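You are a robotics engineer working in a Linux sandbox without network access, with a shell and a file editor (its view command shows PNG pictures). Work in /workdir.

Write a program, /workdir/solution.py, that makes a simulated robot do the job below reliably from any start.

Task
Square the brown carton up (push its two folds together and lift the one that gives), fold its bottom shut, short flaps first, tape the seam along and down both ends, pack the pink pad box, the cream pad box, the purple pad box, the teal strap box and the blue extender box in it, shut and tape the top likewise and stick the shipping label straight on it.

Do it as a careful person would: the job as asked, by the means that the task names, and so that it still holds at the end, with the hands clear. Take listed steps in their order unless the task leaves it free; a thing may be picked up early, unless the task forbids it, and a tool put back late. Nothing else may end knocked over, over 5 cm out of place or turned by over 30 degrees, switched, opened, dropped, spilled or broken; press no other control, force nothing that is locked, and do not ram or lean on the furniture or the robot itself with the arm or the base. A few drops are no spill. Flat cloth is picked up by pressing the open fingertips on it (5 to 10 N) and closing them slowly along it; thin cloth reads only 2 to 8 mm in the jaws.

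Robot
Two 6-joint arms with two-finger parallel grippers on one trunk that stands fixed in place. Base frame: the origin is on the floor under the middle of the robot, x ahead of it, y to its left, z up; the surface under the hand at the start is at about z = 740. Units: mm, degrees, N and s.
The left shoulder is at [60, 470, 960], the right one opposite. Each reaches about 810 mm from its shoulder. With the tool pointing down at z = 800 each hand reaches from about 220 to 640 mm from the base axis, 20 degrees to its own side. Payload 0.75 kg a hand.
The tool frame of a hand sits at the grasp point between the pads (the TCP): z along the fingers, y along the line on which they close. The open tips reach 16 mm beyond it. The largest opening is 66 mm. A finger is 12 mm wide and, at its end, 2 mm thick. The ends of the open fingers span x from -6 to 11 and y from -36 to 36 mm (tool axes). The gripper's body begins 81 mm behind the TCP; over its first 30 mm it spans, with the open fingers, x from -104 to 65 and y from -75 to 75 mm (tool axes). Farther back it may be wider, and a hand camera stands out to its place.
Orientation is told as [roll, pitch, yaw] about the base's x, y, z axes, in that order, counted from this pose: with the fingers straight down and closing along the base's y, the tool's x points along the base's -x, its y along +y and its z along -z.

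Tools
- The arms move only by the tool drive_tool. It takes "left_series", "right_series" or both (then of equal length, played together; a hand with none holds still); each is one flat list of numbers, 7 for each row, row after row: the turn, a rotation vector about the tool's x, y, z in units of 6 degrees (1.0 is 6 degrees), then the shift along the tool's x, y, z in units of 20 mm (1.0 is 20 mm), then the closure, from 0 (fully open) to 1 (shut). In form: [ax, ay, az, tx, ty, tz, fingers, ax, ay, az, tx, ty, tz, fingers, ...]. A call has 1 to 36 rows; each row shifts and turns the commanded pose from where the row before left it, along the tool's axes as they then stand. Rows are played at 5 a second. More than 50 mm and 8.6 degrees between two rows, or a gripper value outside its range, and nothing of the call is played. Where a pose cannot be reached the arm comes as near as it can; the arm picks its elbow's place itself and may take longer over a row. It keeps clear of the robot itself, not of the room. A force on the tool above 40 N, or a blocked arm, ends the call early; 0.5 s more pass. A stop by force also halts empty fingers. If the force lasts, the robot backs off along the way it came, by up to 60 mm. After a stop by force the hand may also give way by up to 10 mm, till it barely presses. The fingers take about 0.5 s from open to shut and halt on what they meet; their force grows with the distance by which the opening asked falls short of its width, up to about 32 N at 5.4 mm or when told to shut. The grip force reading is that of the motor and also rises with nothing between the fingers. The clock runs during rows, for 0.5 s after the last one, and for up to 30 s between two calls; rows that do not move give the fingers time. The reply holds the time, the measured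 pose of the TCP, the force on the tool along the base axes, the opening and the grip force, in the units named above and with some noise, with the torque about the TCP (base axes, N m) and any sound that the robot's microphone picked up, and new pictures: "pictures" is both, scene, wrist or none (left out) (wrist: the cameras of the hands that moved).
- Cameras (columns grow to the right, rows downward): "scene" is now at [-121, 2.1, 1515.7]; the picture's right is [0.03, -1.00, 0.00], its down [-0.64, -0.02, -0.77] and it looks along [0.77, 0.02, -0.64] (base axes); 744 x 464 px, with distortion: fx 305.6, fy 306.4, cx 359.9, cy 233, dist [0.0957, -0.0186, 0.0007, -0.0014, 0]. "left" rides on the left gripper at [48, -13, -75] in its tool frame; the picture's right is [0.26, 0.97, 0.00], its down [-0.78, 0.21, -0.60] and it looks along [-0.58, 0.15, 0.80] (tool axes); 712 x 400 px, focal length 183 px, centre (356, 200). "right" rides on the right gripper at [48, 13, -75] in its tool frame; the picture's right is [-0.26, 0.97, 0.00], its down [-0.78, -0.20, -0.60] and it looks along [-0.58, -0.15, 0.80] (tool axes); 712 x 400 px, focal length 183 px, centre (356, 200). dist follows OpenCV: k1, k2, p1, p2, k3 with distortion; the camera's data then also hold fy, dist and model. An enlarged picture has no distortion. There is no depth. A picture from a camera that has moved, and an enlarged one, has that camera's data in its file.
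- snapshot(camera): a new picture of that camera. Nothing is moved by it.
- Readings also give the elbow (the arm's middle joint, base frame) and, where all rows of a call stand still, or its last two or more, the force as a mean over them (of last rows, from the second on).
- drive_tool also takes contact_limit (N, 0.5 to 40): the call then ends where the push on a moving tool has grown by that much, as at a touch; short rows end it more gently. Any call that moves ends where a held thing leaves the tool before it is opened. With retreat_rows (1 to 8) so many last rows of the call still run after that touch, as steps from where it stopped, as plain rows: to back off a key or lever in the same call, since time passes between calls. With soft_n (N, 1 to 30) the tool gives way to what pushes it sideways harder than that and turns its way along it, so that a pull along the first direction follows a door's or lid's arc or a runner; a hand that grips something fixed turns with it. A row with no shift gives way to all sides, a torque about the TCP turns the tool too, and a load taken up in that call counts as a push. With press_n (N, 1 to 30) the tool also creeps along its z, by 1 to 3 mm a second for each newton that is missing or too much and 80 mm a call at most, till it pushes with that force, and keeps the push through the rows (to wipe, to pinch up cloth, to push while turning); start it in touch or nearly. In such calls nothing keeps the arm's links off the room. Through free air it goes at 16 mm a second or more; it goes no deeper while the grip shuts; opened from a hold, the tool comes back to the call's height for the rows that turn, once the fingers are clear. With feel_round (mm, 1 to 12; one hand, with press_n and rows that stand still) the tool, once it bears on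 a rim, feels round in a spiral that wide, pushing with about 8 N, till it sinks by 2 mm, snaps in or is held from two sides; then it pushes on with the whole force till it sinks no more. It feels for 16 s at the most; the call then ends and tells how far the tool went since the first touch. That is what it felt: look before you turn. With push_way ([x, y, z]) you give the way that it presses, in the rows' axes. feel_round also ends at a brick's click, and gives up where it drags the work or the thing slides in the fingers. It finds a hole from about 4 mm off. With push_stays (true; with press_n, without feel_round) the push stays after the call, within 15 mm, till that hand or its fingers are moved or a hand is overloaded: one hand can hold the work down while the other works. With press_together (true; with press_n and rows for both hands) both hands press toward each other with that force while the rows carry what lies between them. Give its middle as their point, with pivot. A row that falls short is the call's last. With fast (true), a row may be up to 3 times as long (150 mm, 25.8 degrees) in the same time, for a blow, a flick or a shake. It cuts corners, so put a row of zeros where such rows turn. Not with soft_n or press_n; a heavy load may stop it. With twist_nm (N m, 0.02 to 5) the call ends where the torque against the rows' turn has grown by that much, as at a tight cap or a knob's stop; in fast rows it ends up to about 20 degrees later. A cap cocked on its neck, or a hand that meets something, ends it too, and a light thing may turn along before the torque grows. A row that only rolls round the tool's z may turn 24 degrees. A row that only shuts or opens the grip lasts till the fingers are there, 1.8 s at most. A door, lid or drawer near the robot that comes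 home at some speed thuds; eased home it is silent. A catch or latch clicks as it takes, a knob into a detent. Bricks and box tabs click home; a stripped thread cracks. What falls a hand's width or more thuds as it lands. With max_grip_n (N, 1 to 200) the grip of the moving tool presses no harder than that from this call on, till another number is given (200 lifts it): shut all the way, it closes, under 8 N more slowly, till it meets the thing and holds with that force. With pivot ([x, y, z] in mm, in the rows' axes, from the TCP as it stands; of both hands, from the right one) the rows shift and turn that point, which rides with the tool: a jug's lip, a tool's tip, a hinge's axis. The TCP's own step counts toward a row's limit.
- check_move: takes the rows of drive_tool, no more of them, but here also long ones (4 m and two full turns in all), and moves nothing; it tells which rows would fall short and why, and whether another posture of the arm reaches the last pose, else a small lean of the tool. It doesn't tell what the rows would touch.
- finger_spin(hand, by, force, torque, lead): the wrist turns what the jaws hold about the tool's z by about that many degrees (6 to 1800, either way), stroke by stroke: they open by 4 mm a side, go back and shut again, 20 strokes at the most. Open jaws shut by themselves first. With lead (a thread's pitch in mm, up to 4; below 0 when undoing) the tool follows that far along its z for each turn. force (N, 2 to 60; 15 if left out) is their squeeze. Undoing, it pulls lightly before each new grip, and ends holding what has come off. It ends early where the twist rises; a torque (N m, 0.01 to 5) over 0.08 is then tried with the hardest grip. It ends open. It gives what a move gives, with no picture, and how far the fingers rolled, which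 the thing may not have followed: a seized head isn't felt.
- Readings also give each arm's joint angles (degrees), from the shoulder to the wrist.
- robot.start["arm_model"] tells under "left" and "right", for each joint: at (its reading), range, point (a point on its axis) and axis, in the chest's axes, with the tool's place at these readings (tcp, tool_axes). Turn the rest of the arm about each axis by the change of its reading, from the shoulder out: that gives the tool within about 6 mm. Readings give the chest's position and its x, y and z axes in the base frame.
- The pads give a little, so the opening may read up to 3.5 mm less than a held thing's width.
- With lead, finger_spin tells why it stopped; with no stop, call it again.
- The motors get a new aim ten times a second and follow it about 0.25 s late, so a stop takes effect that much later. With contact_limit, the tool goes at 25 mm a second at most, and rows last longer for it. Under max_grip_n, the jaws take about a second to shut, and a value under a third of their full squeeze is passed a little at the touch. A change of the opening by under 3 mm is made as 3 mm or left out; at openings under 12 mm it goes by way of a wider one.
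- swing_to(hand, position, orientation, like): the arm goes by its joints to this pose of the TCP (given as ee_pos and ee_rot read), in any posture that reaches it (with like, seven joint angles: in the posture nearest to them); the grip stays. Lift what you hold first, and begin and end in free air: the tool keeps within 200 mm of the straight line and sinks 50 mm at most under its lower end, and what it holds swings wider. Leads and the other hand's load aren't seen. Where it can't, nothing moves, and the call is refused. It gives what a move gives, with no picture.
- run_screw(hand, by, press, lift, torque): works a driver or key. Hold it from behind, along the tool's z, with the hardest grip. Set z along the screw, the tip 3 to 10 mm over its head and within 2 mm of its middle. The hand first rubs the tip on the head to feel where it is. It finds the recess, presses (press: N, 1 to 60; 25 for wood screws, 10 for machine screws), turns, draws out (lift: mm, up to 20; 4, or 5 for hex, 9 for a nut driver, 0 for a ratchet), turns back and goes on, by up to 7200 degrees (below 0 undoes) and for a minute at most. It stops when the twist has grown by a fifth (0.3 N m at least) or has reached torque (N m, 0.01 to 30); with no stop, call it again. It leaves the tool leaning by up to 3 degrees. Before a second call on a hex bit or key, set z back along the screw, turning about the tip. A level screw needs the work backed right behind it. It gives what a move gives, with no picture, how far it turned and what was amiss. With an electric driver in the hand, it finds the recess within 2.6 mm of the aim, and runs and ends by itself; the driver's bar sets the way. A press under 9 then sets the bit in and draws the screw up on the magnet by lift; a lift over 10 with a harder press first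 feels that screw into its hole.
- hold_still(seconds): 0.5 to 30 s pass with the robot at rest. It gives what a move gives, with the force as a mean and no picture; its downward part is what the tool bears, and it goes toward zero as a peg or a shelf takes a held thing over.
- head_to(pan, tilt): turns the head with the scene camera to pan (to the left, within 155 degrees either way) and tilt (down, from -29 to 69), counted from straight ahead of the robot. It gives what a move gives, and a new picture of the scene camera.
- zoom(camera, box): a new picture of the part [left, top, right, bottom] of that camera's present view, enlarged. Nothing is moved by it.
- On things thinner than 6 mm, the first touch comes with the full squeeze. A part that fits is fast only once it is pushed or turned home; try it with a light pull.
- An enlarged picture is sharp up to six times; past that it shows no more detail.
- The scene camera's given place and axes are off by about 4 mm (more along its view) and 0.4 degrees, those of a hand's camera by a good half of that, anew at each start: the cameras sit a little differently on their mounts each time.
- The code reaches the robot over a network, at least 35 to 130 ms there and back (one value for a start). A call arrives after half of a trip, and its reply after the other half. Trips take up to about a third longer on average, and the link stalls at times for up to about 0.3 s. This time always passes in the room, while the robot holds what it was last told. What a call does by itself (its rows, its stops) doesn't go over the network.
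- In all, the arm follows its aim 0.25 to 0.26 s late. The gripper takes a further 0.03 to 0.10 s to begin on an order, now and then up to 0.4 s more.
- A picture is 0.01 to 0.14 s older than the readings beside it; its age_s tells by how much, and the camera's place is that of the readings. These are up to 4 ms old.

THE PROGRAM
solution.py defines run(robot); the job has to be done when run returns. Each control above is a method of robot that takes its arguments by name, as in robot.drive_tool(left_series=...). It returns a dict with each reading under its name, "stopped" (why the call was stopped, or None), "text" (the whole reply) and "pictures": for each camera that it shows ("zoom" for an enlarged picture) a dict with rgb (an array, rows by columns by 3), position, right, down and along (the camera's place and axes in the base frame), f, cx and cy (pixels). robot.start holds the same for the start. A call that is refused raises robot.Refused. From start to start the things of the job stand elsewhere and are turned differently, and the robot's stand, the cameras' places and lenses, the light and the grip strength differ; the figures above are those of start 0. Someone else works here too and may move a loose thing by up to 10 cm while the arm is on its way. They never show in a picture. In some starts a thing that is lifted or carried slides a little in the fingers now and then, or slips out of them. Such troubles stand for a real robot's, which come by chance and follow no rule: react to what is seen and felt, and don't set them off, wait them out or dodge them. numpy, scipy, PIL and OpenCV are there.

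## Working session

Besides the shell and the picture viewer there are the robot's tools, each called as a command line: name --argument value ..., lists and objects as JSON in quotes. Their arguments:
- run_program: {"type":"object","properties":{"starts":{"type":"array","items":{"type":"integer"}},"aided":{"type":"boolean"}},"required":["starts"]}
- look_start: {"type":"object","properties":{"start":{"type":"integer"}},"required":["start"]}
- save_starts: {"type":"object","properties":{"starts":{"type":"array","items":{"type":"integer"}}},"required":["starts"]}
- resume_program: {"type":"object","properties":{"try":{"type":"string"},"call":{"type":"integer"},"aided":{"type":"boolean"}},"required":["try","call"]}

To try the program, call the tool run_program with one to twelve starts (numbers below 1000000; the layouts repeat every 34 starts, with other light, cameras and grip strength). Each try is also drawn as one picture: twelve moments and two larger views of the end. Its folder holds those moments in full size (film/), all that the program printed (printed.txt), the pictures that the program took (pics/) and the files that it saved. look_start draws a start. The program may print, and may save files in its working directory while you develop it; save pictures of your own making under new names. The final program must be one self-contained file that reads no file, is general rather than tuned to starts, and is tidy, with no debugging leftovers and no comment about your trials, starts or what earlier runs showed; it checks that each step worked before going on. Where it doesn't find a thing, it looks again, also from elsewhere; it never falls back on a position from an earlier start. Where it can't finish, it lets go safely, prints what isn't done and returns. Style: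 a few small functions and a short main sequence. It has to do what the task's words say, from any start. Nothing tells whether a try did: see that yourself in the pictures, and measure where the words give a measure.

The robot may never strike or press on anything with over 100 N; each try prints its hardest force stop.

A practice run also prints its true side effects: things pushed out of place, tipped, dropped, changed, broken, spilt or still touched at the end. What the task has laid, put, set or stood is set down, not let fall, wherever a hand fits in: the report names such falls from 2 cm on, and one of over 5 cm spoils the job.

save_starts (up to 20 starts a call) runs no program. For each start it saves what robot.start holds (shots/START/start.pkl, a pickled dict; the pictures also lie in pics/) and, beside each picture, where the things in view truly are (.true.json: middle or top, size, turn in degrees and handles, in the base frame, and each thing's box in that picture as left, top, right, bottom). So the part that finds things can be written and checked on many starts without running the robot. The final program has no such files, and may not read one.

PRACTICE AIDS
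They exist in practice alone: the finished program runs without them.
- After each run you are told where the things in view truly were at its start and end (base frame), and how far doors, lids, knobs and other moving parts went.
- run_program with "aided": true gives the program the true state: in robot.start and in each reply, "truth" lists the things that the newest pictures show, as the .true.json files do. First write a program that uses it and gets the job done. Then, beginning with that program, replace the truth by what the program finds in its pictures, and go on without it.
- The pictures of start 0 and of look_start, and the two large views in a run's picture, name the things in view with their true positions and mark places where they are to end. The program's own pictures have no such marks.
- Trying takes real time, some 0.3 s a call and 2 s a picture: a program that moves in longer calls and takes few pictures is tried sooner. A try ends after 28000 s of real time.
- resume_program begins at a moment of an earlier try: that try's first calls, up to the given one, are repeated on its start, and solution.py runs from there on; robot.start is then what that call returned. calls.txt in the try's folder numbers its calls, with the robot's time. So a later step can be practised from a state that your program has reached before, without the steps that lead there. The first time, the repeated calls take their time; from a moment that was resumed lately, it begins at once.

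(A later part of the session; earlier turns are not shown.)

run_program --starts '[68,69,70,71,72,73,74,75,76,77,78,79]' --aided true

```text
start 68: the program ran to its end; ended at 1282 s after 865 calls; force stops 0; side effects: none; picture: runs/100_start68/film.png
truly, at the start (base frame, mm): brown carton middle [421.0, -50.0, 742.0], turned -111.0 degrees; pink pad box middle [533.0, 261.0, 767.0], turned -9.0 degrees; brown carton inside top [379.0, -34.0, 828.0], turned -111.0 degrees; cream pad box middle [391.0, 290.0, 767.0], turned -14.0 degrees; purple pad box middle [560.0, 168.0, 767.0], turned -11.0 degrees; teal strap box middle [440.0, 192.0, 764.0], turned -8.0 degrees; blue extender box middle [330.0, 214.0, 764.0], turned -15.0 degrees; shipping label middle [717.0, -228.0, 815.0], turned -115.0 degrees; goods board middle [456.0, 233.0, 744.0], turned -101.0 degrees; brown carton back bottom flap middle [273.0, -176.0, 752.0], turned to 0.0 degrees (shut 90.0, open 0.0); brown carton back wall middle [360.0, -209.0, 752.0], turned to 178.0 degrees (shut 90.0, open 0.0); brown carton front bottom flap middle [333.0, -17.0, 742.0], turned to 0.0 degrees (shut 90.0, open 0.0); brown carton left bottom flap middle [349.0, 15.0, 749.0], turned to 0.0 degrees (shut 90.0, open 0.0); brown carton left wall middle [433.0, -17.0, 749.0], turned to 2.0 degrees (shut 90.0, open 0.0); brown carton back top flap middle [448.0, -242.0, 752.0], turned to 0.0 degrees (shut 90.0, open 0.0); brown carton front top flap middle [508.0, -84.0, 742.0], turned to 0.0 degrees (shut 90.0, open 0.0)
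truly, at the end (base frame, mm): brown carton middle [483.0, -191.0, 792.0], turned -75.0 degrees; shipping label middle [357.0, -222.0, 845.0], turned 15.0 degrees; brown carton back top flap middle [356.0, -223.0, 843.0], turned to 90.0 degrees (shut 90.0, open 0.0); brown carton right top flap middle [419.0, -288.0, 839.0], turned to 89.9 degrees (shut 90.0, open 0.0); brown carton back wall middle [315.0, -234.0, 792.0], turned to 89.6 degrees (shut 90.0, open 0.0); brown carton right wall middle [430.0, -330.0, 792.0], turned to 90.4 degrees (shut 90.0, open 0.0); brown carton front top flap middle [441.0, -202.0, 843.0], turned to 90.1 degrees (shut 90.0, open 0.0); brown carton left top flap middle [378.0, -136.0, 839.0], turned to 89.9 degrees (shut 90.0, open 0.0); red tape gun middle [476.0, -443.0, 769.0], turned -11.0 degrees
truly, parts that move: brown carton back bottom flap turns from 90 (shut) to 0 (open) degrees: 0 at the start, 0 to 90.3 on the way, 90 at the end; brown carton back wall turns from 90 (shut) to 0 (open) degrees: 178 at the start, 45 to 178 on the way, 89.6 at the end; brown carton front bottom flap turns from 90 (shut) to 0 (open) degrees: 0 at the start, 0 to 90.3 on the way, 90 at the end; brown carton left bottom flap turns from 90 (shut) to 0 (open) degrees: 0 at the start, 0 to 100 on the way, 89.7 at the end; brown carton left wall turns from 90 (shut) to 0 (open) degrees: 2 at the start, 2 to 135 on the way, 90.4 at the end; brown carton back top flap turns from 90 (shut) to 0 (open) degrees: 0 at the start, -1.4 to 90.3 on the way, 90 at the end; brown carton front top flap turns from 90 (shut) to 0 (open) degrees: 0 at the start, -1.3 to 90.3 on the way, 90.1 at the end; brown carton left top flap turns from 90 (shut) to 0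 (open) degrees: 0 at the start, -2.5 to 96.2 on the way, 89.9 at the end

start 69: the program ran to its end; ended at 1218 s after 867 calls; force stops 0; side effects: none; picture: runs/100_start69/film.png
truly, at the start (base frame, mm): brown carton middle [406.0, 25.0, 742.0], turned -87.0 degrees; pink pad box middle [510.0, 335.0, 767.0], turned 0.0 degrees; brown carton inside top [361.0, 23.0, 828.0], turned -87.0 degrees; cream pad box middle [365.0, 339.0, 767.0], turned -5.0 degrees; purple pad box middle [553.0, 247.0, 767.0], turned -2.0 degrees; teal strap box middle [430.0, 251.0, 764.0], turned 1.0 degrees; blue extender box middle [318.0, 254.0, 764.0], turned -6.0 degrees; shipping label middle [678.0, -259.0, 815.0], turned -103.0 degrees; brown carton back bottom flap middle [322.0, -150.0, 752.0], turned to 0.0 degrees (shut 90.0, open 0.0); goods board middle [439.0, 294.0, 744.0], turned -92.0 degrees; brown carton back wall middle [415.0, -144.0, 752.0], turned to 178.0 degrees (shut 90.0, open 0.0); brown carton front bottom flap middle [312.0, 20.0, 742.0], turned to 0.0 degrees (shut 90.0, open 0.0); brown carton left bottom flap middle [314.0, 55.0, 749.0], turned to 0.0 degrees (shut 90.0, open 0.0); brown carton left wall middle [404.0, 60.0, 749.0], turned to 2.0 degrees (shut 90.0, open 0.0); brown carton back top flap middle [509.0, -139.0, 752.0], turned to 0.0 degrees (shut 90.0, open 0.0); brown carton front top flap middle [499.0, 31.0, 742.0], turned to 0.0 degrees (shut 90.0, open 0.0)
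truly, at the end (base frame, mm): brown carton middle [480.0, -159.0, 792.0], turned -73.0 degrees; shipping label middle [353.0, -195.0, 845.0], turned 17.0 degrees; brown carton back top flap middle [355.0, -195.0, 843.0], turned to 90.1 degrees (shut 90.0, open 0.0); brown carton right top flap middle [421.0, -258.0, 839.0], turned to 89.9 degrees (shut 90.0, open 0.0); brown carton back wall middle [314.0, -208.0, 792.0], turned to 89.1 degrees (shut 90.0, open 0.0); brown carton right wall middle [433.0, -300.0, 792.0], turned to 90.9 degrees (shut 90.0, open 0.0); brown carton front top flap middle [439.0, -172.0, 843.0], turned to 90.2 degrees (shut 90.0, open 0.0); red tape gun middle [436.0, -371.0, 769.0], turned 3.0 degrees; brown carton left top flap middle [373.0, -108.0, 839.0], turned to 89.9 degrees (shut 90.0, open 0.0); goods board middle [439.0, 297.0, 744.0], turned -91.0 degrees
truly, parts that move: brown carton back bottom flap turns from 90 (shut) to 0 (open) degrees: 0 at the start, 0 to 90.3 on the way, 90 at the end; brown carton back wall turns from 90 (shut) to 0 (open) degrees: 178 at the start, 45 to 178 on the way, 89.1 at the end; brown carton front bottom flap turns from 90 (shut) to 0 (open) degrees: 0 at the start, 0 to 90.3 on the way, 90 at the end; brown carton left bottom flap turns from 90 (shut) to 0 (open) degrees: 0 at the start, 0 to 98.1 on the way, 89.7 at the end; brown carton left wall turns from 90 (shut) to 0 (open) degrees: 2 at the start, 2 to 135 on the way, 90.9 at the end; brown carton back top flap turns from 90 (shut) to 0 (open) degrees: 0 at the start, -0.8 to 90.3 on the way, 90.1 at the end; brown carton front top flap turns from 90 (shut) to 0 (open) degrees: 0 at the start, -0.1 to 90.3 on the way, 90.2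 at the end; brown carton left top flap turns from 90 (shut) to 0 (open) degrees: 0 at the start, 0 to 95.6 on the way, 89.9 at the end
pack: a finger has landed on the pink box

start 70: the program ran to its end; ended at 2102 s after 1525 calls; force stops 11, the hardest at 56 N; side effects: none; picture: runs/100_start70/film.png
truly, at the start (base frame, mm): brown carton middle [398.0, -154.0, 742.0], turned -100.0 degrees; pink pad box middle [493.0, 170.0, 767.0], turned 2.0 degrees; brown carton inside top [354.0, -146.0, 828.0], turned -100.0 degrees; cream pad box middle [348.0, 169.0, 767.0], turned -3.0 degrees; purple pad box middle [538.0, 84.0, 767.0], turned 0.0 degrees; teal strap box middle [415.0, 83.0, 764.0], turned 3.0 degrees; blue extender box middle [303.0, 83.0, 764.0], turned -4.0 degrees; shipping label middle [582.0, -370.0, 815.0], turned -97.0 degrees; goods board middle [423.0, 126.0, 744.0], turned -90.0 degrees; brown carton front bottom flap middle [306.0, -137.0, 742.0], turned to 0.0 degrees (shut 90.0, open 0.0); brown carton left bottom flap middle [316.0, -103.0, 749.0], turned to 0.0 degrees (shut 90.0, open 0.0); brown carton back bottom flap middle [276.0, -304.0, 752.0], turned to 0.0 degrees (shut 90.0, open 0.0); brown carton left wall middle [405.0, -119.0, 749.0], turned to 2.0 degrees (shut 90.0, open 0.0); brown carton back wall middle [368.0, -321.0, 752.0], turned to 178.0 degrees (shut 90.0, open 0.0); brown carton left top flap middle [493.0, -135.0, 749.0], turned to 0.0 degrees (shut 90.0, open 0.0); brown carton front top flap middle [491.0, -171.0, 742.0], turned to 0.0 degrees (shut 90.0, open 0.0)
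truly, at the end (base frame, mm): brown carton middle [387.0, -150.0, 792.0], turned -123.0 degrees; shipping label middle [582.0, -370.0, 815.0], turned -97.0 degrees; brown carton right top flap middle [271.0, -168.0, 839.0], turned to 90.0 degrees (shut 90.0, open 0.0); brown carton right wall middle [247.0, -204.0, 792.0], turned to 89.4 degrees (shut 90.0, open 0.0); brown carton front top flap middle [351.0, -126.0, 843.0], turned to 90.3 degrees (shut 90.0, open 0.0); brown carton back top flap middle [278.0, -79.0, 843.0], turned to 90.1 degrees (shut 90.0, open 0.0); red tape gun middle [370.0, -608.0, 769.0], turned 3.0 degrees
truly, parts that move: brown carton front bottom flap turns from 90 (shut) to 0 (open) degrees: 0 at the start, -0.1 to 90.3 on the way, 89.8 at the end; brown carton left bottom flap turns from 90 (shut) to 0 (open) degrees: 0 at the start, 0 to 97.1 on the way, 89.7 at the end; brown carton back bottom flap turns from 90 (shut) to 0 (open) degrees: 0 at the start, 0 to 90.3 on the way, 90 at the end; brown carton left wall turns from 90 (shut) to 0 (open) degrees: 2 at the start, 2 to 135 on the way, 89.4 at the end; brown carton back wall turns from 90 (shut) to 0 (open) degrees: 178 at the start, 45 to 178 on the way, 90.6 at the end; brown carton left top flap turns from 90 (shut) to 0 (open) degrees: 0 at the start, 0 to 94.9 on the way, 90 at the end; brown carton front top flap turns from 90 (shut) to 0 (open) degrees: 0 at the start, -0.3 to 90.3 on the way, 90.3 at the end; brown carton back top flap turns from 90 (shut) to 0 (open) degrees: 0 at the start, -3.5 to 90.3 on the way, 90.1 at the end
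square_up: a move was cut short: stopped in row 24 (right hand): the force on the tool passed its limit at 40 N (the readings are from after the stop); the commanded pose is now the measured one
close: a move was cut short: stopped in row 18 (right hand): the force on the tool passed its limit at 40 N (the readings are from after the stop); the commanded pose is now the measured one
tape_seam: the tape does not take
tape_seam: the tape does not take
tape_seam: the tape does not take
close: tape_seam did not work
pack: the purple box is not in the hand
close: a move was cut short: stopped in row 18 (right hand): the force on the tool passed its limit at 45 N (the readings are from after the stop); the commanded pose is now the measured one
tape_seam: a move was cut short: stopped in row 4 (right hand): the arm was blocked; the commanded pose is now the measured one
tape_seam: the tape does not take
tape_seam: the tape does not take
close: tape_seam did not work
close: a move was cut short: out of reach
close: a move was cut short: out of reach
close: the tape does not stick all along
EXC Failed('close did not work')

start 71: the program ran to its end; ended at 1640 s after 1179 calls; force stops 0; side effects: none; picture: runs/100_start71/film.png
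truly, at the start (base frame, mm): brown carton middle [474.0, -86.0, 742.0], turned -83.0 degrees; pink pad box middle [565.0, 223.0, 767.0], turned 2.0 degrees; brown carton inside top [430.0, -92.0, 828.0], turned -83.0 degrees; cream pad box middle [420.0, 223.0, 767.0], turned -3.0 degrees; purple pad box middle [610.0, 137.0, 767.0], turned 0.0 degrees; teal strap box middle [487.0, 137.0, 764.0], turned 3.0 degrees; blue extender box middle [375.0, 137.0, 764.0], turned -4.0 degrees; shipping label middle [682.0, -334.0, 815.0], turned -95.0 degrees; brown carton front bottom flap middle [381.0, -98.0, 742.0], turned to 0.0 degrees (shut 90.0, open 0.0); brown carton left bottom flap middle [380.0, -63.0, 749.0], turned to 0.0 degrees (shut 90.0, open 0.0); brown carton back bottom flap middle [403.0, -267.0, 752.0], turned to 0.0 degrees (shut 90.0, open 0.0); goods board middle [495.0, 180.0, 744.0], turned -90.0 degrees; brown carton left wall middle [470.0, -51.0, 749.0], turned to 2.0 degrees (shut 90.0, open 0.0); brown carton back wall middle [496.0, -255.0, 752.0], turned to 178.0 degrees (shut 90.0, open 0.0); brown carton left top flap middle [559.0, -40.0, 749.0], turned to 0.0 degrees (shut 90.0, open 0.0); brown carton front top flap middle [567.0, -74.0, 742.0], turned to 0.0 degrees (shut 90.0, open 0.0)
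truly, at the end (base frame, mm): brown carton middle [478.0, -178.0, 792.0], turned -75.0 degrees; shipping label middle [351.0, -207.0, 845.0], turned 14.0 degrees; brown carton back top flap middle [351.0, -208.0, 843.0], turned to 90.0 degrees (shut 90.0, open 0.0); brown carton right top flap middle [415.0, -274.0, 839.0], turned to 89.9 degrees (shut 90.0, open 0.0); brown carton back wall middle [310.0, -219.0, 792.0], turned to 89.1 degrees (shut 90.0, open 0.0); brown carton right wall middle [425.0, -316.0, 792.0], turned to 90.9 degrees (shut 90.0, open 0.0); brown carton front top flap middle [437.0, -189.0, 843.0], turned to 90.1 degrees (shut 90.0, open 0.0); brown carton left top flap middle [374.0, -122.0, 839.0], turned to 89.9 degrees (shut 90.0, open 0.0)
truly, parts that move: brown carton front bottom flap turns from 90 (shut) to 0 (open) degrees: 0 at the start, 0 to 90.3 on the way, 90 at the end; brown carton left bottom flap turns from 90 (shut) to 0 (open) degrees: 0 at the start, 0 to 101.4 on the way, 89.7 at the end; brown carton back bottom flap turns from 90 (shut) to 0 (open) degrees: 0 at the start, 0 to 90.3 on the way, 90 at the end; brown carton left wall turns from 90 (shut) to 0 (open) degrees: 2 at the start, 2 to 135 on the way, 90.9 at the end; brown carton back wall turns from 90 (shut) to 0 (open) degrees: 178 at the start, 45 to 178 on the way, 89.1 at the end; brown carton left top flap turns from 90 (shut) to 0 (open) degrees: 0 at the start, 0 to 97.7 on the way, 89.9 at the end; brown carton front top flap turns from 90 (shut) to 0 (open) degrees: 0 at the start, 0 to 90.3 on the way, 90.1 at the end; brown carton right bottom flap turns from 90 (shut) to 0 (open) degrees: -0 at the start, -0 to 102.9 on the way, 89.8 at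 the end
close: the tape does not stick all along
close: the tape does not stick all along

start 72: the program ran to its end; ended at 1542 s after 1095 calls; force stops 8, the hardest at 40 N; side effects: none; picture: runs/100_start72/film.png
truly, at the start (base frame, mm): brown carton middle [444.0, -70.0, 742.0], turned -79.0 degrees; pink pad box middle [419.0, 142.0, 767.0], turned 179.0 degrees; brown carton inside top [400.0, -78.0, 828.0], turned -79.0 degrees; cream pad box middle [563.0, 134.0, 767.0], turned 173.0 degrees; purple pad box middle [379.0, 231.0, 767.0], turned 176.0 degrees; teal strap box middle [502.0, 223.0, 764.0], turned 179.0 degrees; blue extender box middle [613.0, 217.0, 764.0], turned 172.0 degrees; shipping label middle [688.0, -292.0, 815.0], turned -105.0 degrees; goods board middle [491.0, 181.0, 744.0], turned 86.0 degrees; brown carton left bottom flap middle [349.0, -52.0, 749.0], turned to 0.0 degrees (shut 90.0, open 0.0); brown carton front bottom flap middle [352.0, -88.0, 742.0], turned to 0.0 degrees (shut 90.0, open 0.0); brown carton back bottom flap middle [384.0, -254.0, 752.0], turned to 0.0 degrees (shut 90.0, open 0.0); brown carton left wall middle [437.0, -35.0, 749.0], turned to 2.0 degrees (shut 90.0, open 0.0); brown carton back wall middle [476.0, -237.0, 752.0], turned to 178.0 degrees (shut 90.0, open 0.0); brown carton left top flap middle [525.0, -18.0, 749.0], turned to 0.0 degrees (shut 90.0, open 0.0); brown carton front top flap middle [536.0, -52.0, 742.0], turned to 0.0 degrees (shut 90.0, open 0.0)
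truly, at the end (base frame, mm): brown carton middle [490.0, -180.0, 792.0], turned -74.0 degrees; shipping label middle [366.0, -217.0, 845.0], turned 17.0 degrees; brown carton back top flap middle [365.0, -218.0, 843.0], turned to 90.0 degrees (shut 90.0, open 0.0); brown carton right top flap middle [429.0, -280.0, 839.0], turned to 89.9 degrees (shut 90.0, open 0.0); brown carton back wall middle [323.0, -230.0, 792.0], turned to 90.2 degrees (shut 90.0, open 0.0); brown carton right wall middle [441.0, -322.0, 792.0], turned to 89.8 degrees (shut 90.0, open 0.0); brown carton front top flap middle [448.0, -192.0, 843.0], turned to 90.1 degrees (shut 90.0, open 0.0); brown carton left top flap middle [384.0, -129.0, 839.0], turned to 89.9 degrees (shut 90.0, open 0.0); red tape gun middle [440.0, -467.0, 769.0], turned 19.0 degrees
truly, parts that move: brown carton left bottom flap turns from 90 (shut) to 0 (open) degrees: 0 at the start, 0 to 97.2 on the way, 89.7 at the end; brown carton front bottom flap turns from 90 (shut) to 0 (open) degrees: 0 at the start, -0.3 to 90.3 on the way, 90 at the end; brown carton back bottom flap turns from 90 (shut) to 0 (open) degrees: 0 at the start, -1 to 90.3 on the way, 90 at the end; brown carton left wall turns from 90 (shut) to 0 (open) degrees: 2 at the start, 2 to 135 on the way, 89.8 at the end; brown carton back wall turns from 90 (shut) to 0 (open) degrees: 178 at the start, 45 to 178 on the way, 90.2 at the end; brown carton left top flap turns from 90 (shut) to 0 (open) degrees: 0 at the start, -2.1 to 95.9 on the way, 89.9 at the end; brown carton front top flap turns from 90 (shut) to 0 (open) degrees: 0 at the start, -0.3 to 90.3 on the way, 90.1 at the end; brown carton back top flap turns from 90 (shut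) to 0 (open) degrees: 0 at the start, -5.8 to 90.3 on the way, 90 at the end
turn_bottom_up: a move was cut short: stopped in row 33 (left hand): the force on the tool passed its limit at 40 N (the readings are from after the stop); the commanded pose is now the measured one
close: a move was cut short: stopped in row 18 (right hand): the force on the tool passed its limit at 40 N (the readings are from after the stop); the commanded pose is now the measured one
tape_seam: the tape does not take
tape_seam: the tape does not take
tape_seam: the tape does not take
close: tape_seam did not work

start 73: the program ran to its end; ended at 1554 s after 1082 calls; force stops 3, the hardest at 49 N; side effects: none; picture: runs/100_start73/film.png
truly, at the start (base frame, mm): brown carton middle [427.0, -69.0, 742.0], turned -77.0 degrees; pink pad box middle [396.0, 121.0, 767.0], turned -177.0 degrees; brown carton inside top [383.0, -79.0, 828.0], turned -77.0 degrees; cream pad box middle [541.0, 123.0, 767.0], turned 178.0 degrees; purple pad box middle [350.0, 206.0, 767.0], turned -179.0 degrees; teal strap box middle [473.0, 208.0, 764.0], turned -176.0 degrees; blue extender box middle [584.0, 210.0, 764.0], turned 177.0 degrees; shipping label middle [717.0, -289.0, 815.0], turned -70.0 degrees; brown carton front bottom flap middle [335.0, -90.0, 742.0], turned to 0.0 degrees (shut 90.0, open 0.0); brown carton left bottom flap middle [331.0, -55.0, 749.0], turned to 0.0 degrees (shut 90.0, open 0.0); brown carton back bottom flap middle [372.0, -256.0, 752.0], turned to 0.0 degrees (shut 90.0, open 0.0); brown carton left wall middle [419.0, -35.0, 749.0], turned to 2.0 degrees (shut 90.0, open 0.0); brown carton back wall middle [464.0, -235.0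, 752.0], turned to 178.0 degrees (shut 90.0, open 0.0); goods board middle [465.0, 165.0, 744.0], turned 91.0 degrees; brown carton left top flap middle [507.0, -15.0, 749.0], turned to 0.0 degrees (shut 90.0, open 0.0); brown carton front top flap middle [518.0, -49.0, 742.0], turned to 0.0 degrees (shut 90.0, open 0.0)
truly, at the end (base frame, mm): brown carton middle [478.0, -175.0, 792.0], turned -76.0 degrees; shipping label middle [351.0, -205.0, 845.0], turned 14.0 degrees; brown carton back top flap middle [351.0, -205.0, 843.0], turned to 90.1 degrees (shut 90.0, open 0.0); brown carton right top flap middle [412.0, -272.0, 839.0], turned to 89.9 degrees (shut 90.0, open 0.0); brown carton back wall middle [309.0, -216.0, 792.0], turned to 89.8 degrees (shut 90.0, open 0.0); brown carton right wall middle [422.0, -314.0, 792.0], turned to 90.2 degrees (shut 90.0, open 0.0); brown carton front top flap middle [436.0, -185.0, 843.0], turned to 90.2 degrees (shut 90.0, open 0.0); brown carton left top flap middle [374.0, -119.0, 839.0], turned to 89.9 degrees (shut 90.0, open 0.0); red tape gun middle [475.0, -506.0, 769.0], turned 22.0 degrees
truly, parts that move: brown carton front bottom flap turns from 90 (shut) to 0 (open) degrees: 0 at the start, 0 to 90.3 on the way, 90 at the end; brown carton left bottom flap turns from 90 (shut) to 0 (open) degrees: 0 at the start, 0 to 97.2 on the way, 89.7 at the end; brown carton back bottom flap turns from 90 (shut) to 0 (open) degrees: 0 at the start, -0.2 to 90.3 on the way, 90 at the end; brown carton left wall turns from 90 (shut) to 0 (open) degrees: 2 at the start, 2 to 135 on the way, 90.2 at the end; brown carton back wall turns from 90 (shut) to 0 (open) degrees: 178 at the start, 45 to 178 on the way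, 89.8 at the end; brown carton left top flap turns from 90 (shut) to 0 (open) degrees: 0 at the start, -8.9 to 96.8 on the way, 89.9 at the end; brown carton front top flap turns from 90 (shut) to 0 (open) degrees: 0 at the start, -2.1 to 90.7 on the way, 90.2 at the end; brown carton back top flap turns from 90 (shut) to 0 (open) degrees: 0 at the start, 0 to 90.3 on the way, 90.1 at the end
pack: a move was cut short: stopped in row 2 (right hand): the force on the tool passed its limit at 49 N (the readings are from after the stop); the commanded pose is now the measured one
close: a move was cut short: stopped in row 18 (right hand): the force on the tool passed its limit at 46 N (the readings are from after the stop); the commanded pose is now the measured one
close: the tape does not stick all along

start 74: the program ran to its end; ended at 1360 s after 968 calls; force stops 2, the hardest at 40 N; side effects: none; picture: runs/100_start74/film.png
truly, at the start (base frame, mm): brown carton middle [420.0, -65.0, 742.0], turned -90.0 degrees; pink pad box middle [493.0, 284.0, 767.0], turned 3.0 degrees; brown carton inside top [375.0, -65.0, 828.0], turned -90.0 degrees; cream pad box middle [348.0, 282.0, 767.0], turned -3.0 degrees; purple pad box middle [538.0, 198.0, 767.0], turned 0.0 degrees; teal strap box middle [415.0, 197.0, 764.0], turned 3.0 degrees; blue extender box middle [303.0, 196.0, 764.0], turned -4.0 degrees; shipping label middle [654.0, -275.0, 815.0], turned -90.0 degrees; brown carton left bottom flap middle [330.0, -30.0, 749.0], turned to 0.0 degrees (shut 90.0, open 0.0); brown carton front bottom flap middle [326.0, -65.0, 742.0], turned to 0.0 degrees (shut 90.0, open 0.0); brown carton left wall middle [420.0, -30.0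, 749.0], turned to 2.0 degrees (shut 90.0, open 0.0); goods board middle [423.0, 240.0, 744.0], turned -90.0 degrees; brown carton left top flap middle [510.0, -30.0, 749.0], turned to 0.0 degrees (shut 90.0, open 0.0); brown carton back bottom flap middle [326.0, -235.0, 752.0], turned to 0.0 degrees (shut 90.0, open 0.0); brown carton front top flap middle [514.0, -65.0, 742.0], turned to 0.0 degrees (shut 90.0, open 0.0); brown carton back wall middle [420.0, -235.0, 752.0], turned to 178.0 degrees (shut 90.0, open 0.0)
truly, at the end (base frame, mm): brown carton middle [460.0, -205.0, 792.0], turned -76.0 degrees; shipping label middle [334.0, -234.0, 845.0], turned 13.0 degrees; brown carton back top flap middle [333.0, -233.0, 843.0], turned to 90.1 degrees (shut 90.0, open 0.0); brown carton right top flap middle [395.0, -301.0, 839.0], turned to 89.9 degrees (shut 90.0, open 0.0); brown carton back wall middle [291.0, -244.0, 792.0], turned to 89.1 degrees (shut 90.0, open 0.0); brown carton right wall middle [404.0, -343.0, 792.0], turned to 90.9 degrees (shut 90.0, open 0.0); brown carton front top flap middle [418.0, -215.0, 843.0], turned to 90.1 degrees (shut 90.0, open 0.0); brown carton left top flap middle [356.0, -148.0, 839.0], turned to 89.9 degrees (shut 90.0, open 0.0); red tape gun middle [440.0, -456.0, 769.0], turned 10.0 degrees; goods board middle [423.0, 240.0, 744.0], turned -90.0 degrees; brown carton left wall middle [346.0, -106.0, 792.0], turned to 90.9 degrees (shut 90.0, open 0.0)
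truly, parts that move: brown carton left bottom flap turns from 90 (shut) to 0 (open) degrees: 0 at the start, 0 to 95.7 on the way, 89.7 at the end; brown carton front bottom flap turns from 90 (shut) to 0 (open) degrees: 0 at the start, 0 to 90.3 on the way, 90 at the end; brown carton left wall turns from 90 (shut) to 0 (open) degrees: 2 at the start, 2 to 135 on the way, 90.9 at the end; brown carton left top flap turns from 90 (shut) to 0 (open) degrees: 0 at the start, -6.5 to 96.3 on the way, 89.9 at the end; brown carton back bottom flap turns from 90 (shut) to 0 (open) degrees: 0 at the start, 0 to 90.3 on the way, 90 at the end; brown carton front top flap turns from 90 (shut) to 0 (open) degrees: 0 at the start, -0.6 to 90.3 on the way, 90.1 at the end; brown carton back wall turns from 90 (shut) to 0 (open) degrees: 178 at the start, 45 to 178 on the way, 89.1 at the end; brown carton back top flap turns from 90 (shut) to 0 (open) degrees: 0 at the start, -0.9 to 90.3 on the way, 90.1 at the end
pack: a finger has landed on the cream box
pack: a move was cut short: stopped in row 2 (left hand): the force on the tool passed its limit at 40 N (the readings are from after the stop); the commanded pose is now the measured one
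pack: a move was cut short: stopped in row 18 (right hand): the force on the tool passed its limit at 40 N (the readings are from after the stop); the commanded pose is now the measured one

start 75: the program ran to its end; ended at 410 s after 314 calls; force stops 2, the hardest at 40 N; side effects: none; picture: runs/100_start75/film.png
truly, at the start (base frame, mm): pink pad box middle [538.0, 214.0, 767.0], turned 22.0 degrees; brown carton inside top [375.0, -155.0, 828.0], turned -81.0 degrees; cream pad box middle [402.0, 165.0, 767.0], turned 17.0 degrees; purple pad box middle [610.0, 148.0, 767.0], turned 20.0 degrees; teal strap box middle [494.0, 107.0, 764.0], turned 23.0 degrees; blue extender box middle [389.0, 69.0, 764.0], turned 16.0 degrees; shipping label middle [661.0, -323.0, 815.0], turned -85.0 degrees; brown carton front bottom flap middle [326.0, -163.0, 742.0], turned to 0.0 degrees (shut 90.0, open 0.0); brown carton left bottom flap middle [325.0, -127.0, 749.0], turned to 0.0 degrees (shut 90.0, open 0.0); brown carton left wall middle [413.0, -114.0, 749.0], turned to 2.0 degrees (shut 90.0, open 0.0); brown carton back bottom flap middle [352.0, -331.0, 752.0], turned to 0.0 degrees (shut 90.0, open 0.0); brown carton back wall middle [445.0, -316.0, 752.0], turned to 178.0 degrees (shut 90.0, open 0.0); brown carton left top flap middle [502.0, -100.0, 749.0], turned to 0.0 degrees (shut 90.0, open 0.0); brown carton front top flap middle [511.0, -134.0, 742.0], turned to 0.0 degrees (shut 90.0, open 0.0); brown carton back top flap middle [538.0, -302.0, 752.0], turned to 0.0 degrees (shut 90.0, open 0.0); label feeder middle [687.0, -321.0, 777.0], turned -85.0 degrees
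truly, at the end (base frame, mm): brown carton middle [426.0, -188.0, 742.0], turned -75.0 degrees; pink pad box middle [539.0, 215.0, 767.0], turned 22.0 degrees; cream pad box middle [402.0, 166.0, 767.0], turned 17.0 degrees; purple pad box middle [610.0, 149.0, 767.0], turned 19.0 degrees; teal strap box middle [494.0, 108.0, 764.0], turned 22.0 degrees; blue extender box middle [391.0, 70.0, 764.0], turned 17.0 degrees; shipping label middle [661.0, -324.0, 815.0], turned -85.0 degrees; brown carton back bottom flap middle [334.0, -209.0, 917.0], turned to -1.5 degrees (shut 90.0, open 0.0); brown carton right bottom flap middle [393.0, -277.0, 828.0], turned to 78.7 degrees (shut 90.0, open 0.0); brown carton back wall middle [425.0, -185.0, 915.0], turned to 88.9 degrees (shut 90.0, open 0.0); brown carton right wall middle [457.0, -304.0, 829.0], turned to 91.1 degrees (shut 90.0, open 0.0); brown carton left bottom flap middle [336.0, -122.0, 829.0], turned to 58.1 degrees (shut 90.0, open 0.0); brown carton front bottom flap middle [335.0, -212.0, 746.0], turned to 6.2 degrees (shut 90.0, open 0.0); brown carton back top flap middle [515.0, -160.0, 916.0], turned to -0.4 degrees (shut 90.0, open 0.0); brown carton right top flap middle [544.0, -280.0, 829.0], turned to 0.0 degrees (shut 90.0, open 0.0); red tape gun middle [445.0, -550.0, 769.0], turned -3.0 degrees
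truly, parts that move: brown carton front bottom flap turns from 90 (shut) to 0 (open) degrees: 0 at the start, 0 to 51.5 on the way, 6.2 at the end; brown carton left bottom flap turns from 90 (shut) to 0 (open) degrees: 0 at the start, 0 to 102.7 on the way, 58.1 at the end; brown carton left wall turns from 90 (shut) to 0 (open) degrees: 2 at the start, 2 to 135 on the way, 91.1 at the end; brown carton back bottom flap turns from 90 (shut) to 0 (open) degrees: 0 at the start, -13.9 to 49.3 on the way, -1.5 at the end; brown carton back wall turns from 90 (shut) to 0 (open) degrees: 178 at the start, 45 to 178 on the way, 88.9 at the end; brown carton left top flap turns from 90 (shut) to 0 (open) degrees: 0 at the start, 0 to 0.5 on the way, 0.5 at the end; brown carton front top flap turns from 90 (shut) to 0 (open) degrees: 0 at the start, 0 to 0.2 on the way, 0.2 at the end; brown carton back top flap turns from 90 (shut) to 0 (open) degrees: 0 at the start, -1 to 0.6 on the way, -0.4 at the end
close: a move was cut short: stopped in row 3 (right hand): the force on the tool passed its limit at 40 N (the readings are from after the stop); the commanded pose is now the measured one
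close: the carton with its bottom open was not found
close: a move was cut short: stopped in row 31 (left hand): the force on the tool passed its limit at 40 N (the readings are from after the stop); the commanded pose is now the measured one
close: the carton with its bottom shut was not found
close: the carton with its bottom shut was not found
EXC Failed('close did not work')

start 76: the program ran to its end; ended at 1277 s after 889 calls; force stops 1, the hardest at 40 N; side effects: none; picture: runs/100_start76/film.png
truly, at the start (base frame, mm): brown carton middle [482.0, 20.0, 742.0], turned -109.0 degrees; pink pad box middle [609.0, 379.0, 767.0], turned 1.0 degrees; brown carton inside top [440.0, 35.0, 828.0], turned -109.0 degrees; cream pad box middle [464.0, 381.0, 767.0], turned -4.0 degrees; purple pad box middle [652.0, 293.0, 767.0], turned -1.0 degrees; teal strap box middle [529.0, 294.0, 764.0], turned 2.0 degrees; blue extender box middle [417.0, 296.0, 764.0], turned -5.0 degrees; shipping label middle [662.0, -173.0, 815.0], turned -84.0 degrees; brown carton back bottom flap middle [338.0, -109.0, 752.0], turned to 0.0 degrees (shut 90.0, open 0.0); brown carton front bottom flap middle [394.0, 51.0, 742.0], turned to 0.0 degrees (shut 90.0, open 0.0); goods board middle [538.0, 337.0, 744.0], turned -91.0 degrees; brown carton left bottom flap middle [409.0, 83.0, 749.0], turned to 0.0 degrees (shut 90.0, open 0.0); brown carton back wall middle [426.0, -140.0, 752.0], turned to 178.0 degrees (shut 90.0, open 0.0); brown carton left wall middle [494.0, 53.0, 749.0], turned to 2.0 degrees (shut 90.0, open 0.0); brown carton back top flap middle [515.0, -171.0, 752.0], turned to 0.0 degrees (shut 90.0, open 0.0); brown carton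 front top flap middle [571.0, -11.0, 742.0], turned to 0.0 degrees (shut 90.0, open 0.0)
truly, at the end (base frame, mm): brown carton middle [485.0, -188.0, 792.0], turned -75.0 degrees; shipping label middle [358.0, -219.0, 845.0], turned 15.0 degrees; brown carton back top flap middle [358.0, -219.0, 843.0], turned to 90.0 degrees (shut 90.0, open 0.0); brown carton right top flap middle [422.0, -285.0, 839.0], turned to 89.9 degrees (shut 90.0, open 0.0); brown carton back wall middle [317.0, -230.0, 792.0], turned to 89.1 degrees (shut 90.0, open 0.0); brown carton right wall middle [433.0, -327.0, 792.0], turned to 90.9 degrees (shut 90.0, open 0.0); brown carton front top flap middle [443.0, -199.0, 843.0], turned to 90.1 degrees (shut 90.0, open 0.0); brown carton left top flap middle [379.0, -133.0, 839.0], turned to 89.9 degrees (shut 90.0, open 0.0)
truly, parts that move: brown carton back bottom flap turns from 90 (shut) to 0 (open) degrees: 0 at the start, 0 to 90.3 on the way, 90 at the end; brown carton front bottom flap turns from 90 (shut) to 0 (open) degrees: 0 at the start, 0 to 90.3 on the way, 90 at the end; brown carton left bottom flap turns from 90 (shut) to 0 (open) degrees: 0 at the start, 0 to 101.3 on the way, 89.7 at the end; brown carton back wall turns from 90 (shut) to 0 (open) degrees: 178 at the start, 45 to 178 on the way, 89.1 at the end; brown carton left wall turns from 90 (shut) to 0 (open) degrees: 2 at the start, 2 to 135 on the way, 90.9 at the end; brown carton back top flap turns from 90 (shut) to 0 (open) degrees: 0 at the start, -1.1 to 90.3 on the way, 90 at the end; brown carton front top flap turns from 90 (shut) to 0 (open) degrees: 0 at the start, -0.4 to 90.3 on the way, 90.1 at the end; brown carton left top flap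 turns from 90 (shut) to 0 (open) degrees: 0 at the start, -2.4 to 96.6 on the way, 89.9 at the end
square_up: the carton does not stay square
square_up: a move was cut short: stopped in row 10 (left hand): the force on the tool passed its limit at 40 N (the readings are from after the stop); the commanded pose is now the measured one

start 77: the program ran to its end; ended at 1270 s after 851 calls; force stops 0; side effects: none; picture: runs/100_start77/film.png
truly, at the start (base frame, mm): pink pad box middle [565.0, 323.0, 767.0], turned 2.0 degrees; brown carton inside top [412.0, 30.0, 828.0], turned -94.0 degrees; cream pad box middle [420.0, 323.0, 767.0], turned -3.0 degrees; purple pad box middle [610.0, 237.0, 767.0], turned 0.0 degrees; teal strap box middle [487.0, 237.0, 764.0], turned 3.0 degrees; blue extender box middle [375.0, 237.0, 764.0], turned -4.0 degrees; shipping label middle [686.0, -223.0, 815.0], turned -94.0 degrees; brown carton back bottom flap middle [351.0, -136.0, 752.0], turned to 0.0 degrees (shut 90.0, open 0.0); brown carton front bottom flap middle [363.0, 33.0, 742.0], turned to 0.0 degrees (shut 90.0, open 0.0); goods board middle [495.0, 280.0, 744.0], turned -90.0 degrees; brown carton left bottom flap middle [369.0, 68.0, 749.0], turned to 0.0 degrees (shut 90.0, open 0.0); brown carton back wall middle [445.0, -143.0, 752.0], turned to 178.0 degrees (shut 90.0, open 0.0); brown carton left wall middle [459.0, 62.0, 749.0], turned to 2.0 degrees (shut 90.0, open 0.0); brown carton back top flap middle [538.0, -149.0, 752.0], turned to 0.0 degrees (shut 90.0, open 0.0); brown carton front top flap middle [550.0, 20.0, 742.0], turned to 0.0 degrees (shut 90.0, open 0.0); brown carton left top flap middle [549.0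, 56.0, 749.0], turned to 0.0 degrees (shut 90.0, open 0.0)
truly, at the end (base frame, mm): brown carton middle [487.0, -191.0, 792.0], turned -75.0 degrees; shipping label middle [359.0, -221.0, 845.0], turned 15.0 degrees; brown carton back top flap middle [360.0, -222.0, 843.0], turned to 90.0 degrees (shut 90.0, open 0.0); brown carton right top flap middle [424.0, -288.0, 839.0], turned to 89.9 degrees (shut 90.0, open 0.0); brown carton back wall middle [318.0, -233.0, 792.0], turned to 89.0 degrees (shut 90.0, open 0.0); brown carton right wall middle [434.0, -330.0, 792.0], turned to 91.0 degrees (shut 90.0, open 0.0); brown carton front top flap middle [445.0, -202.0, 843.0], turned to 90.2 degrees (shut 90.0, open 0.0); brown carton left top flap middle [381.0, -136.0, 839.0], turned to 89.9 degrees (shut 90.0, open 0.0); brown carton back bottom flap middle [360.0, -222.0, 742.0], turned to 90.0 degrees (shut 90.0, open 0.0)
truly, parts that move: brown carton back bottom flap turns from 90 (shut) to 0 (open) degrees: 0 at the start, 0 to 90.3 on the way, 90 at the end; brown carton front bottom flap turns from 90 (shut) to 0 (open) degrees: 0 at the start, 0 to 90.3 on the way, 90 at the end; brown carton left bottom flap turns from 90 (shut) to 0 (open) degrees: 0 at the start, 0 to 100.4 on the way, 89.7 at the end; brown carton back wall turns from 90 (shut) to 0 (open) degrees: 178 at the start, 45 to 178 on the way, 89 at the end; brown carton left wall turns from 90 (shut) to 0 (open) degrees: 2 at the start, 2 to 135 on the way, 91 at the end; brown carton back top flap turns from 90 (shut) to 0 (open) degrees: 0 at the start, -0.5 to 90.3 on the way, 90 at the end; brown carton front top flap turns from 90 (shut) to 0 (open) degrees: 0 at the start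, 0 to 90.3 on the way, 90.2 at the end; brown carton left top flap turns from 90 (shut) to 0 (open) degrees: 0 at the start, -0.9 to 100.8 on the way, 89.9 at the end
pack: a finger has landed on the pink box

start 78: the program ran to its end; ended at 1833 s after 1274 calls; force stops 0; side effects: none; picture: runs/100_start78/film.png
truly, at the start (base frame, mm): pink pad box middle [565.0, 173.0, 767.0], turned 2.0 degrees; brown carton inside top [425.0, -165.0, 828.0], turned -90.0 degrees; cream pad box middle [420.0, 173.0, 767.0], turned -3.0 degrees; purple pad box middle [610.0, 87.0, 767.0], turned 0.0 degrees; teal strap box middle [487.0, 87.0, 764.0], turned 3.0 degrees; blue extender box middle [375.0, 87.0, 764.0], turned -4.0 degrees; shipping label middle [704.0, -375.0, 815.0], turned -90.0 degrees; goods board middle [495.0, 130.0, 744.0], turned -90.0 degrees; brown carton left bottom flap middle [380.0, -130.0, 749.0], turned to 0.0 degrees (shut 90.0, open 0.0); brown carton front bottom flap middle [376.0, -165.0, 742.0], turned to 0.0 degrees (shut 90.0, open 0.0); brown carton back bottom flap middle [376.0, -335.0, 752.0], turned to 0.0 degrees (shut 90.0, open 0.0); brown carton left wall middle [470.0, -130.0, 749.0], turned to 2.0 degrees (shut 90.0, open 0.0); brown carton back wall middle [470.0, -335.0, 752.0], turned to 178.0 degrees (shut 90.0, open 0.0); brown carton left top flap middle [560.0, -130.0, 749.0], turned to 0.0 degrees (shut 90.0, open 0.0); brown carton front top flap middle [564.0, -165.0, 742.0], turned to 0.0 degrees (shut 90.0, open 0.0); brown carton back top flap middle [564.0, -335.0, 752.0], turned to 0.0 degrees (shut 90.0, open 0.0)
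truly, at the end (base frame, mm): brown carton middle [463.0, -221.0, 792.0], turned -69.0 degrees; shipping label middle [340.0, -263.0, 845.0], turned 20.0 degrees; brown carton back top flap middle [339.0, -263.0, 843.0], turned to 90.0 degrees (shut 90.0, open 0.0); brown carton right top flap middle [411.0, -323.0, 839.0], turned to 89.9 degrees (shut 90.0, open 0.0); brown carton back wall middle [299.0, -278.0, 792.0], turned to 88.3 degrees (shut 90.0, open 0.0); brown carton front top flap middle [423.0, -236.0, 843.0], turned to 90.1 degrees (shut 90.0, open 0.0); brown carton left top flap middle [352.0, -177.0, 839.0], turned to 89.9 degrees (shut 90.0, open 0.0); brown carton right wall middle [425.0, -363.0, 792.0], turned to 91.7 degrees (shut 90.0, open 0.0); brown carton left wall middle [337.0, -136.0, 792.0], turned to 91.7 degrees (shut 90.0, open 0.0)
truly, parts that move: brown carton left bottom flap turns from 90 (shut) to 0 (open) degrees: 0 at the start, 0 to 95.5 on the way, 89.7 at the end; brown carton front bottom flap turns from 90 (shut) to 0 (open) degrees: 0 at the start, 0 to 90.3 on the way, 90 at the end; brown carton back bottom flap turns from 90 (shut) to 0 (open) degrees: 0 at the start, 0 to 90.3 on the way, 90 at the end; brown carton left wall turns from 90 (shut) to 0 (open) degrees: 2 at the start, 2 to 135 on the way, 91.7 at the end; brown carton back wall turns from 90 (shut) to 0 (open) degrees: 178 at the start, 45 to 178 on the way, 88.3 at the end; brown carton left top flap turns from 90 (shut) to 0 (open) degrees: 0 at the start, -1.5 to 94.4 on the way, 89.9 at the end; brown carton front top flap turns from 90 (shut) to 0 (open) degrees: 0 at the start, 0 to 90.3 on the way, 90.1 at the end; brown carton back top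 flap turns from 90 (shut) to 0 (open) degrees: 0 at the start, -2.5 to 90.3 on the way, 90 at the end
close: the tape does not stick all along
close: the tape does not stick all along
tape_seam: a move was cut short: out of reach

start 79: the program ran to its end; ended at 1383 s after 957 calls; force stops 1, the hardest at 40 N; side effects: none; picture: runs/100_start79/film.png
truly, at the start (base frame, mm): brown carton middle [483.0, 12.0, 742.0], turned -86.0 degrees; pink pad box middle [565.0, 323.0, 767.0], turned 2.0 degrees; brown carton inside top [439.0, 9.0, 828.0], turned -86.0 degrees; cream pad box middle [420.0, 323.0, 767.0], turned -3.0 degrees; purple pad box middle [610.0, 237.0, 767.0], turned 0.0 degrees; teal strap box middle [487.0, 237.0, 764.0], turned 3.0 degrees; blue extender box middle [375.0, 237.0, 764.0], turned -4.0 degrees; shipping label middle [680.0, -203.0, 815.0], turned -104.0 degrees; brown carton front bottom flap middle [389.0, 6.0, 742.0], turned to 0.0 degrees (shut 90.0, open 0.0); brown carton left bottom flap middle [391.0, 41.0, 749.0], turned to 0.0 degrees (shut 90.0, open 0.0); brown carton back bottom flap middle [400.0, -163.0, 752.0], turned to 0.0 degrees (shut 90.0, open 0.0); brown carton left wall middle [481.0, 47.0, 749.0], turned to 2.0 degrees (shut 90.0, open 0.0); brown carton back wall middle [494.0, -158.0, 752.0], turned to 178.0 degrees (shut 90.0, open 0.0); goods board middle [495.0, 280.0, 744.0], turned -90.0 degrees; brown carton left top flap middle [571.0, 53.0, 749.0], turned to 0.0 degrees (shut 90.0, open 0.0); brown carton front top flap middle [577.0, 18.0, 742.0], turned to 0.0 degrees (shut 90.0, open 0.0)
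truly, at the end (base frame, mm): brown carton middle [477.0, -201.0, 792.0], turned -75.0 degrees; shipping label middle [350.0, -234.0, 845.0], turned 15.0 degrees; brown carton back top flap middle [352.0, -237.0, 843.0], turned to 90.0 degrees (shut 90.0, open 0.0); brown carton right top flap middle [414.0, -301.0, 839.0], turned to 89.9 degrees (shut 90.0, open 0.0); brown carton back wall middle [310.0, -249.0, 792.0], turned to 90.6 degrees (shut 90.0, open 0.0); brown carton right wall middle [426.0, -343.0, 792.0], turned to 89.4 degrees (shut 90.0, open 0.0); brown carton front top flap middle [436.0, -213.0, 843.0], turned to 90.2 degrees (shut 90.0, open 0.0); brown carton left top flap middle [373.0, -149.0, 839.0], turned to 89.9 degrees (shut 90.0, open 0.0); brown carton left wall middle [361.0, -108.0, 792.0], turned to 89.4 degrees (shut 90.0, open 0.0)
truly, parts that move: brown carton front bottom flap turns from 90 (shut) to 0 (open) degrees: 0 at the start, 0 to 90.3 on the way, 90 at the end; brown carton left bottom flap turns from 90 (shut) to 0 (open) degrees: 0 at the start, 0 to 102.5 on the way, 89.7 at the end; brown carton back bottom flap turns from 90 (shut) to 0 (open) degrees: 0 at the start, 0 to 90.3 on the way, 90 at the end; brown carton left wall turns from 90 (shut) to 0 (open) degrees: 2 at the start, 2 to 134.9 on the way, 89.4 at the end; brown carton back wall turns from 90 (shut) to 0 (open) degrees: 178 at the start, 45.1 to 178 on the way, 90.6 at the end; brown carton left top flap turns from 90 (shut) to 0 (open) degrees: 0 at the start, -1.5 to 98.1 on the way, 89.9 at the end; brown carton front top flap turns from 90 (shut) to 0 (open) degrees: 0 at the start, -9.2 to 90.3 on the way, 90.2 at the end; brown carton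 right bottom flap turns from 90 (shut) to 0 (open) degrees: -0 at the start, -0 to 102.4 on the way, 89.7 at the end
close: a move was cut short: stopped in row 4 (right hand): the force on the tool passed its limit at 40 N (the readings are from after the stop); the commanded pose is now the measured one
close: the carton has strayed
```

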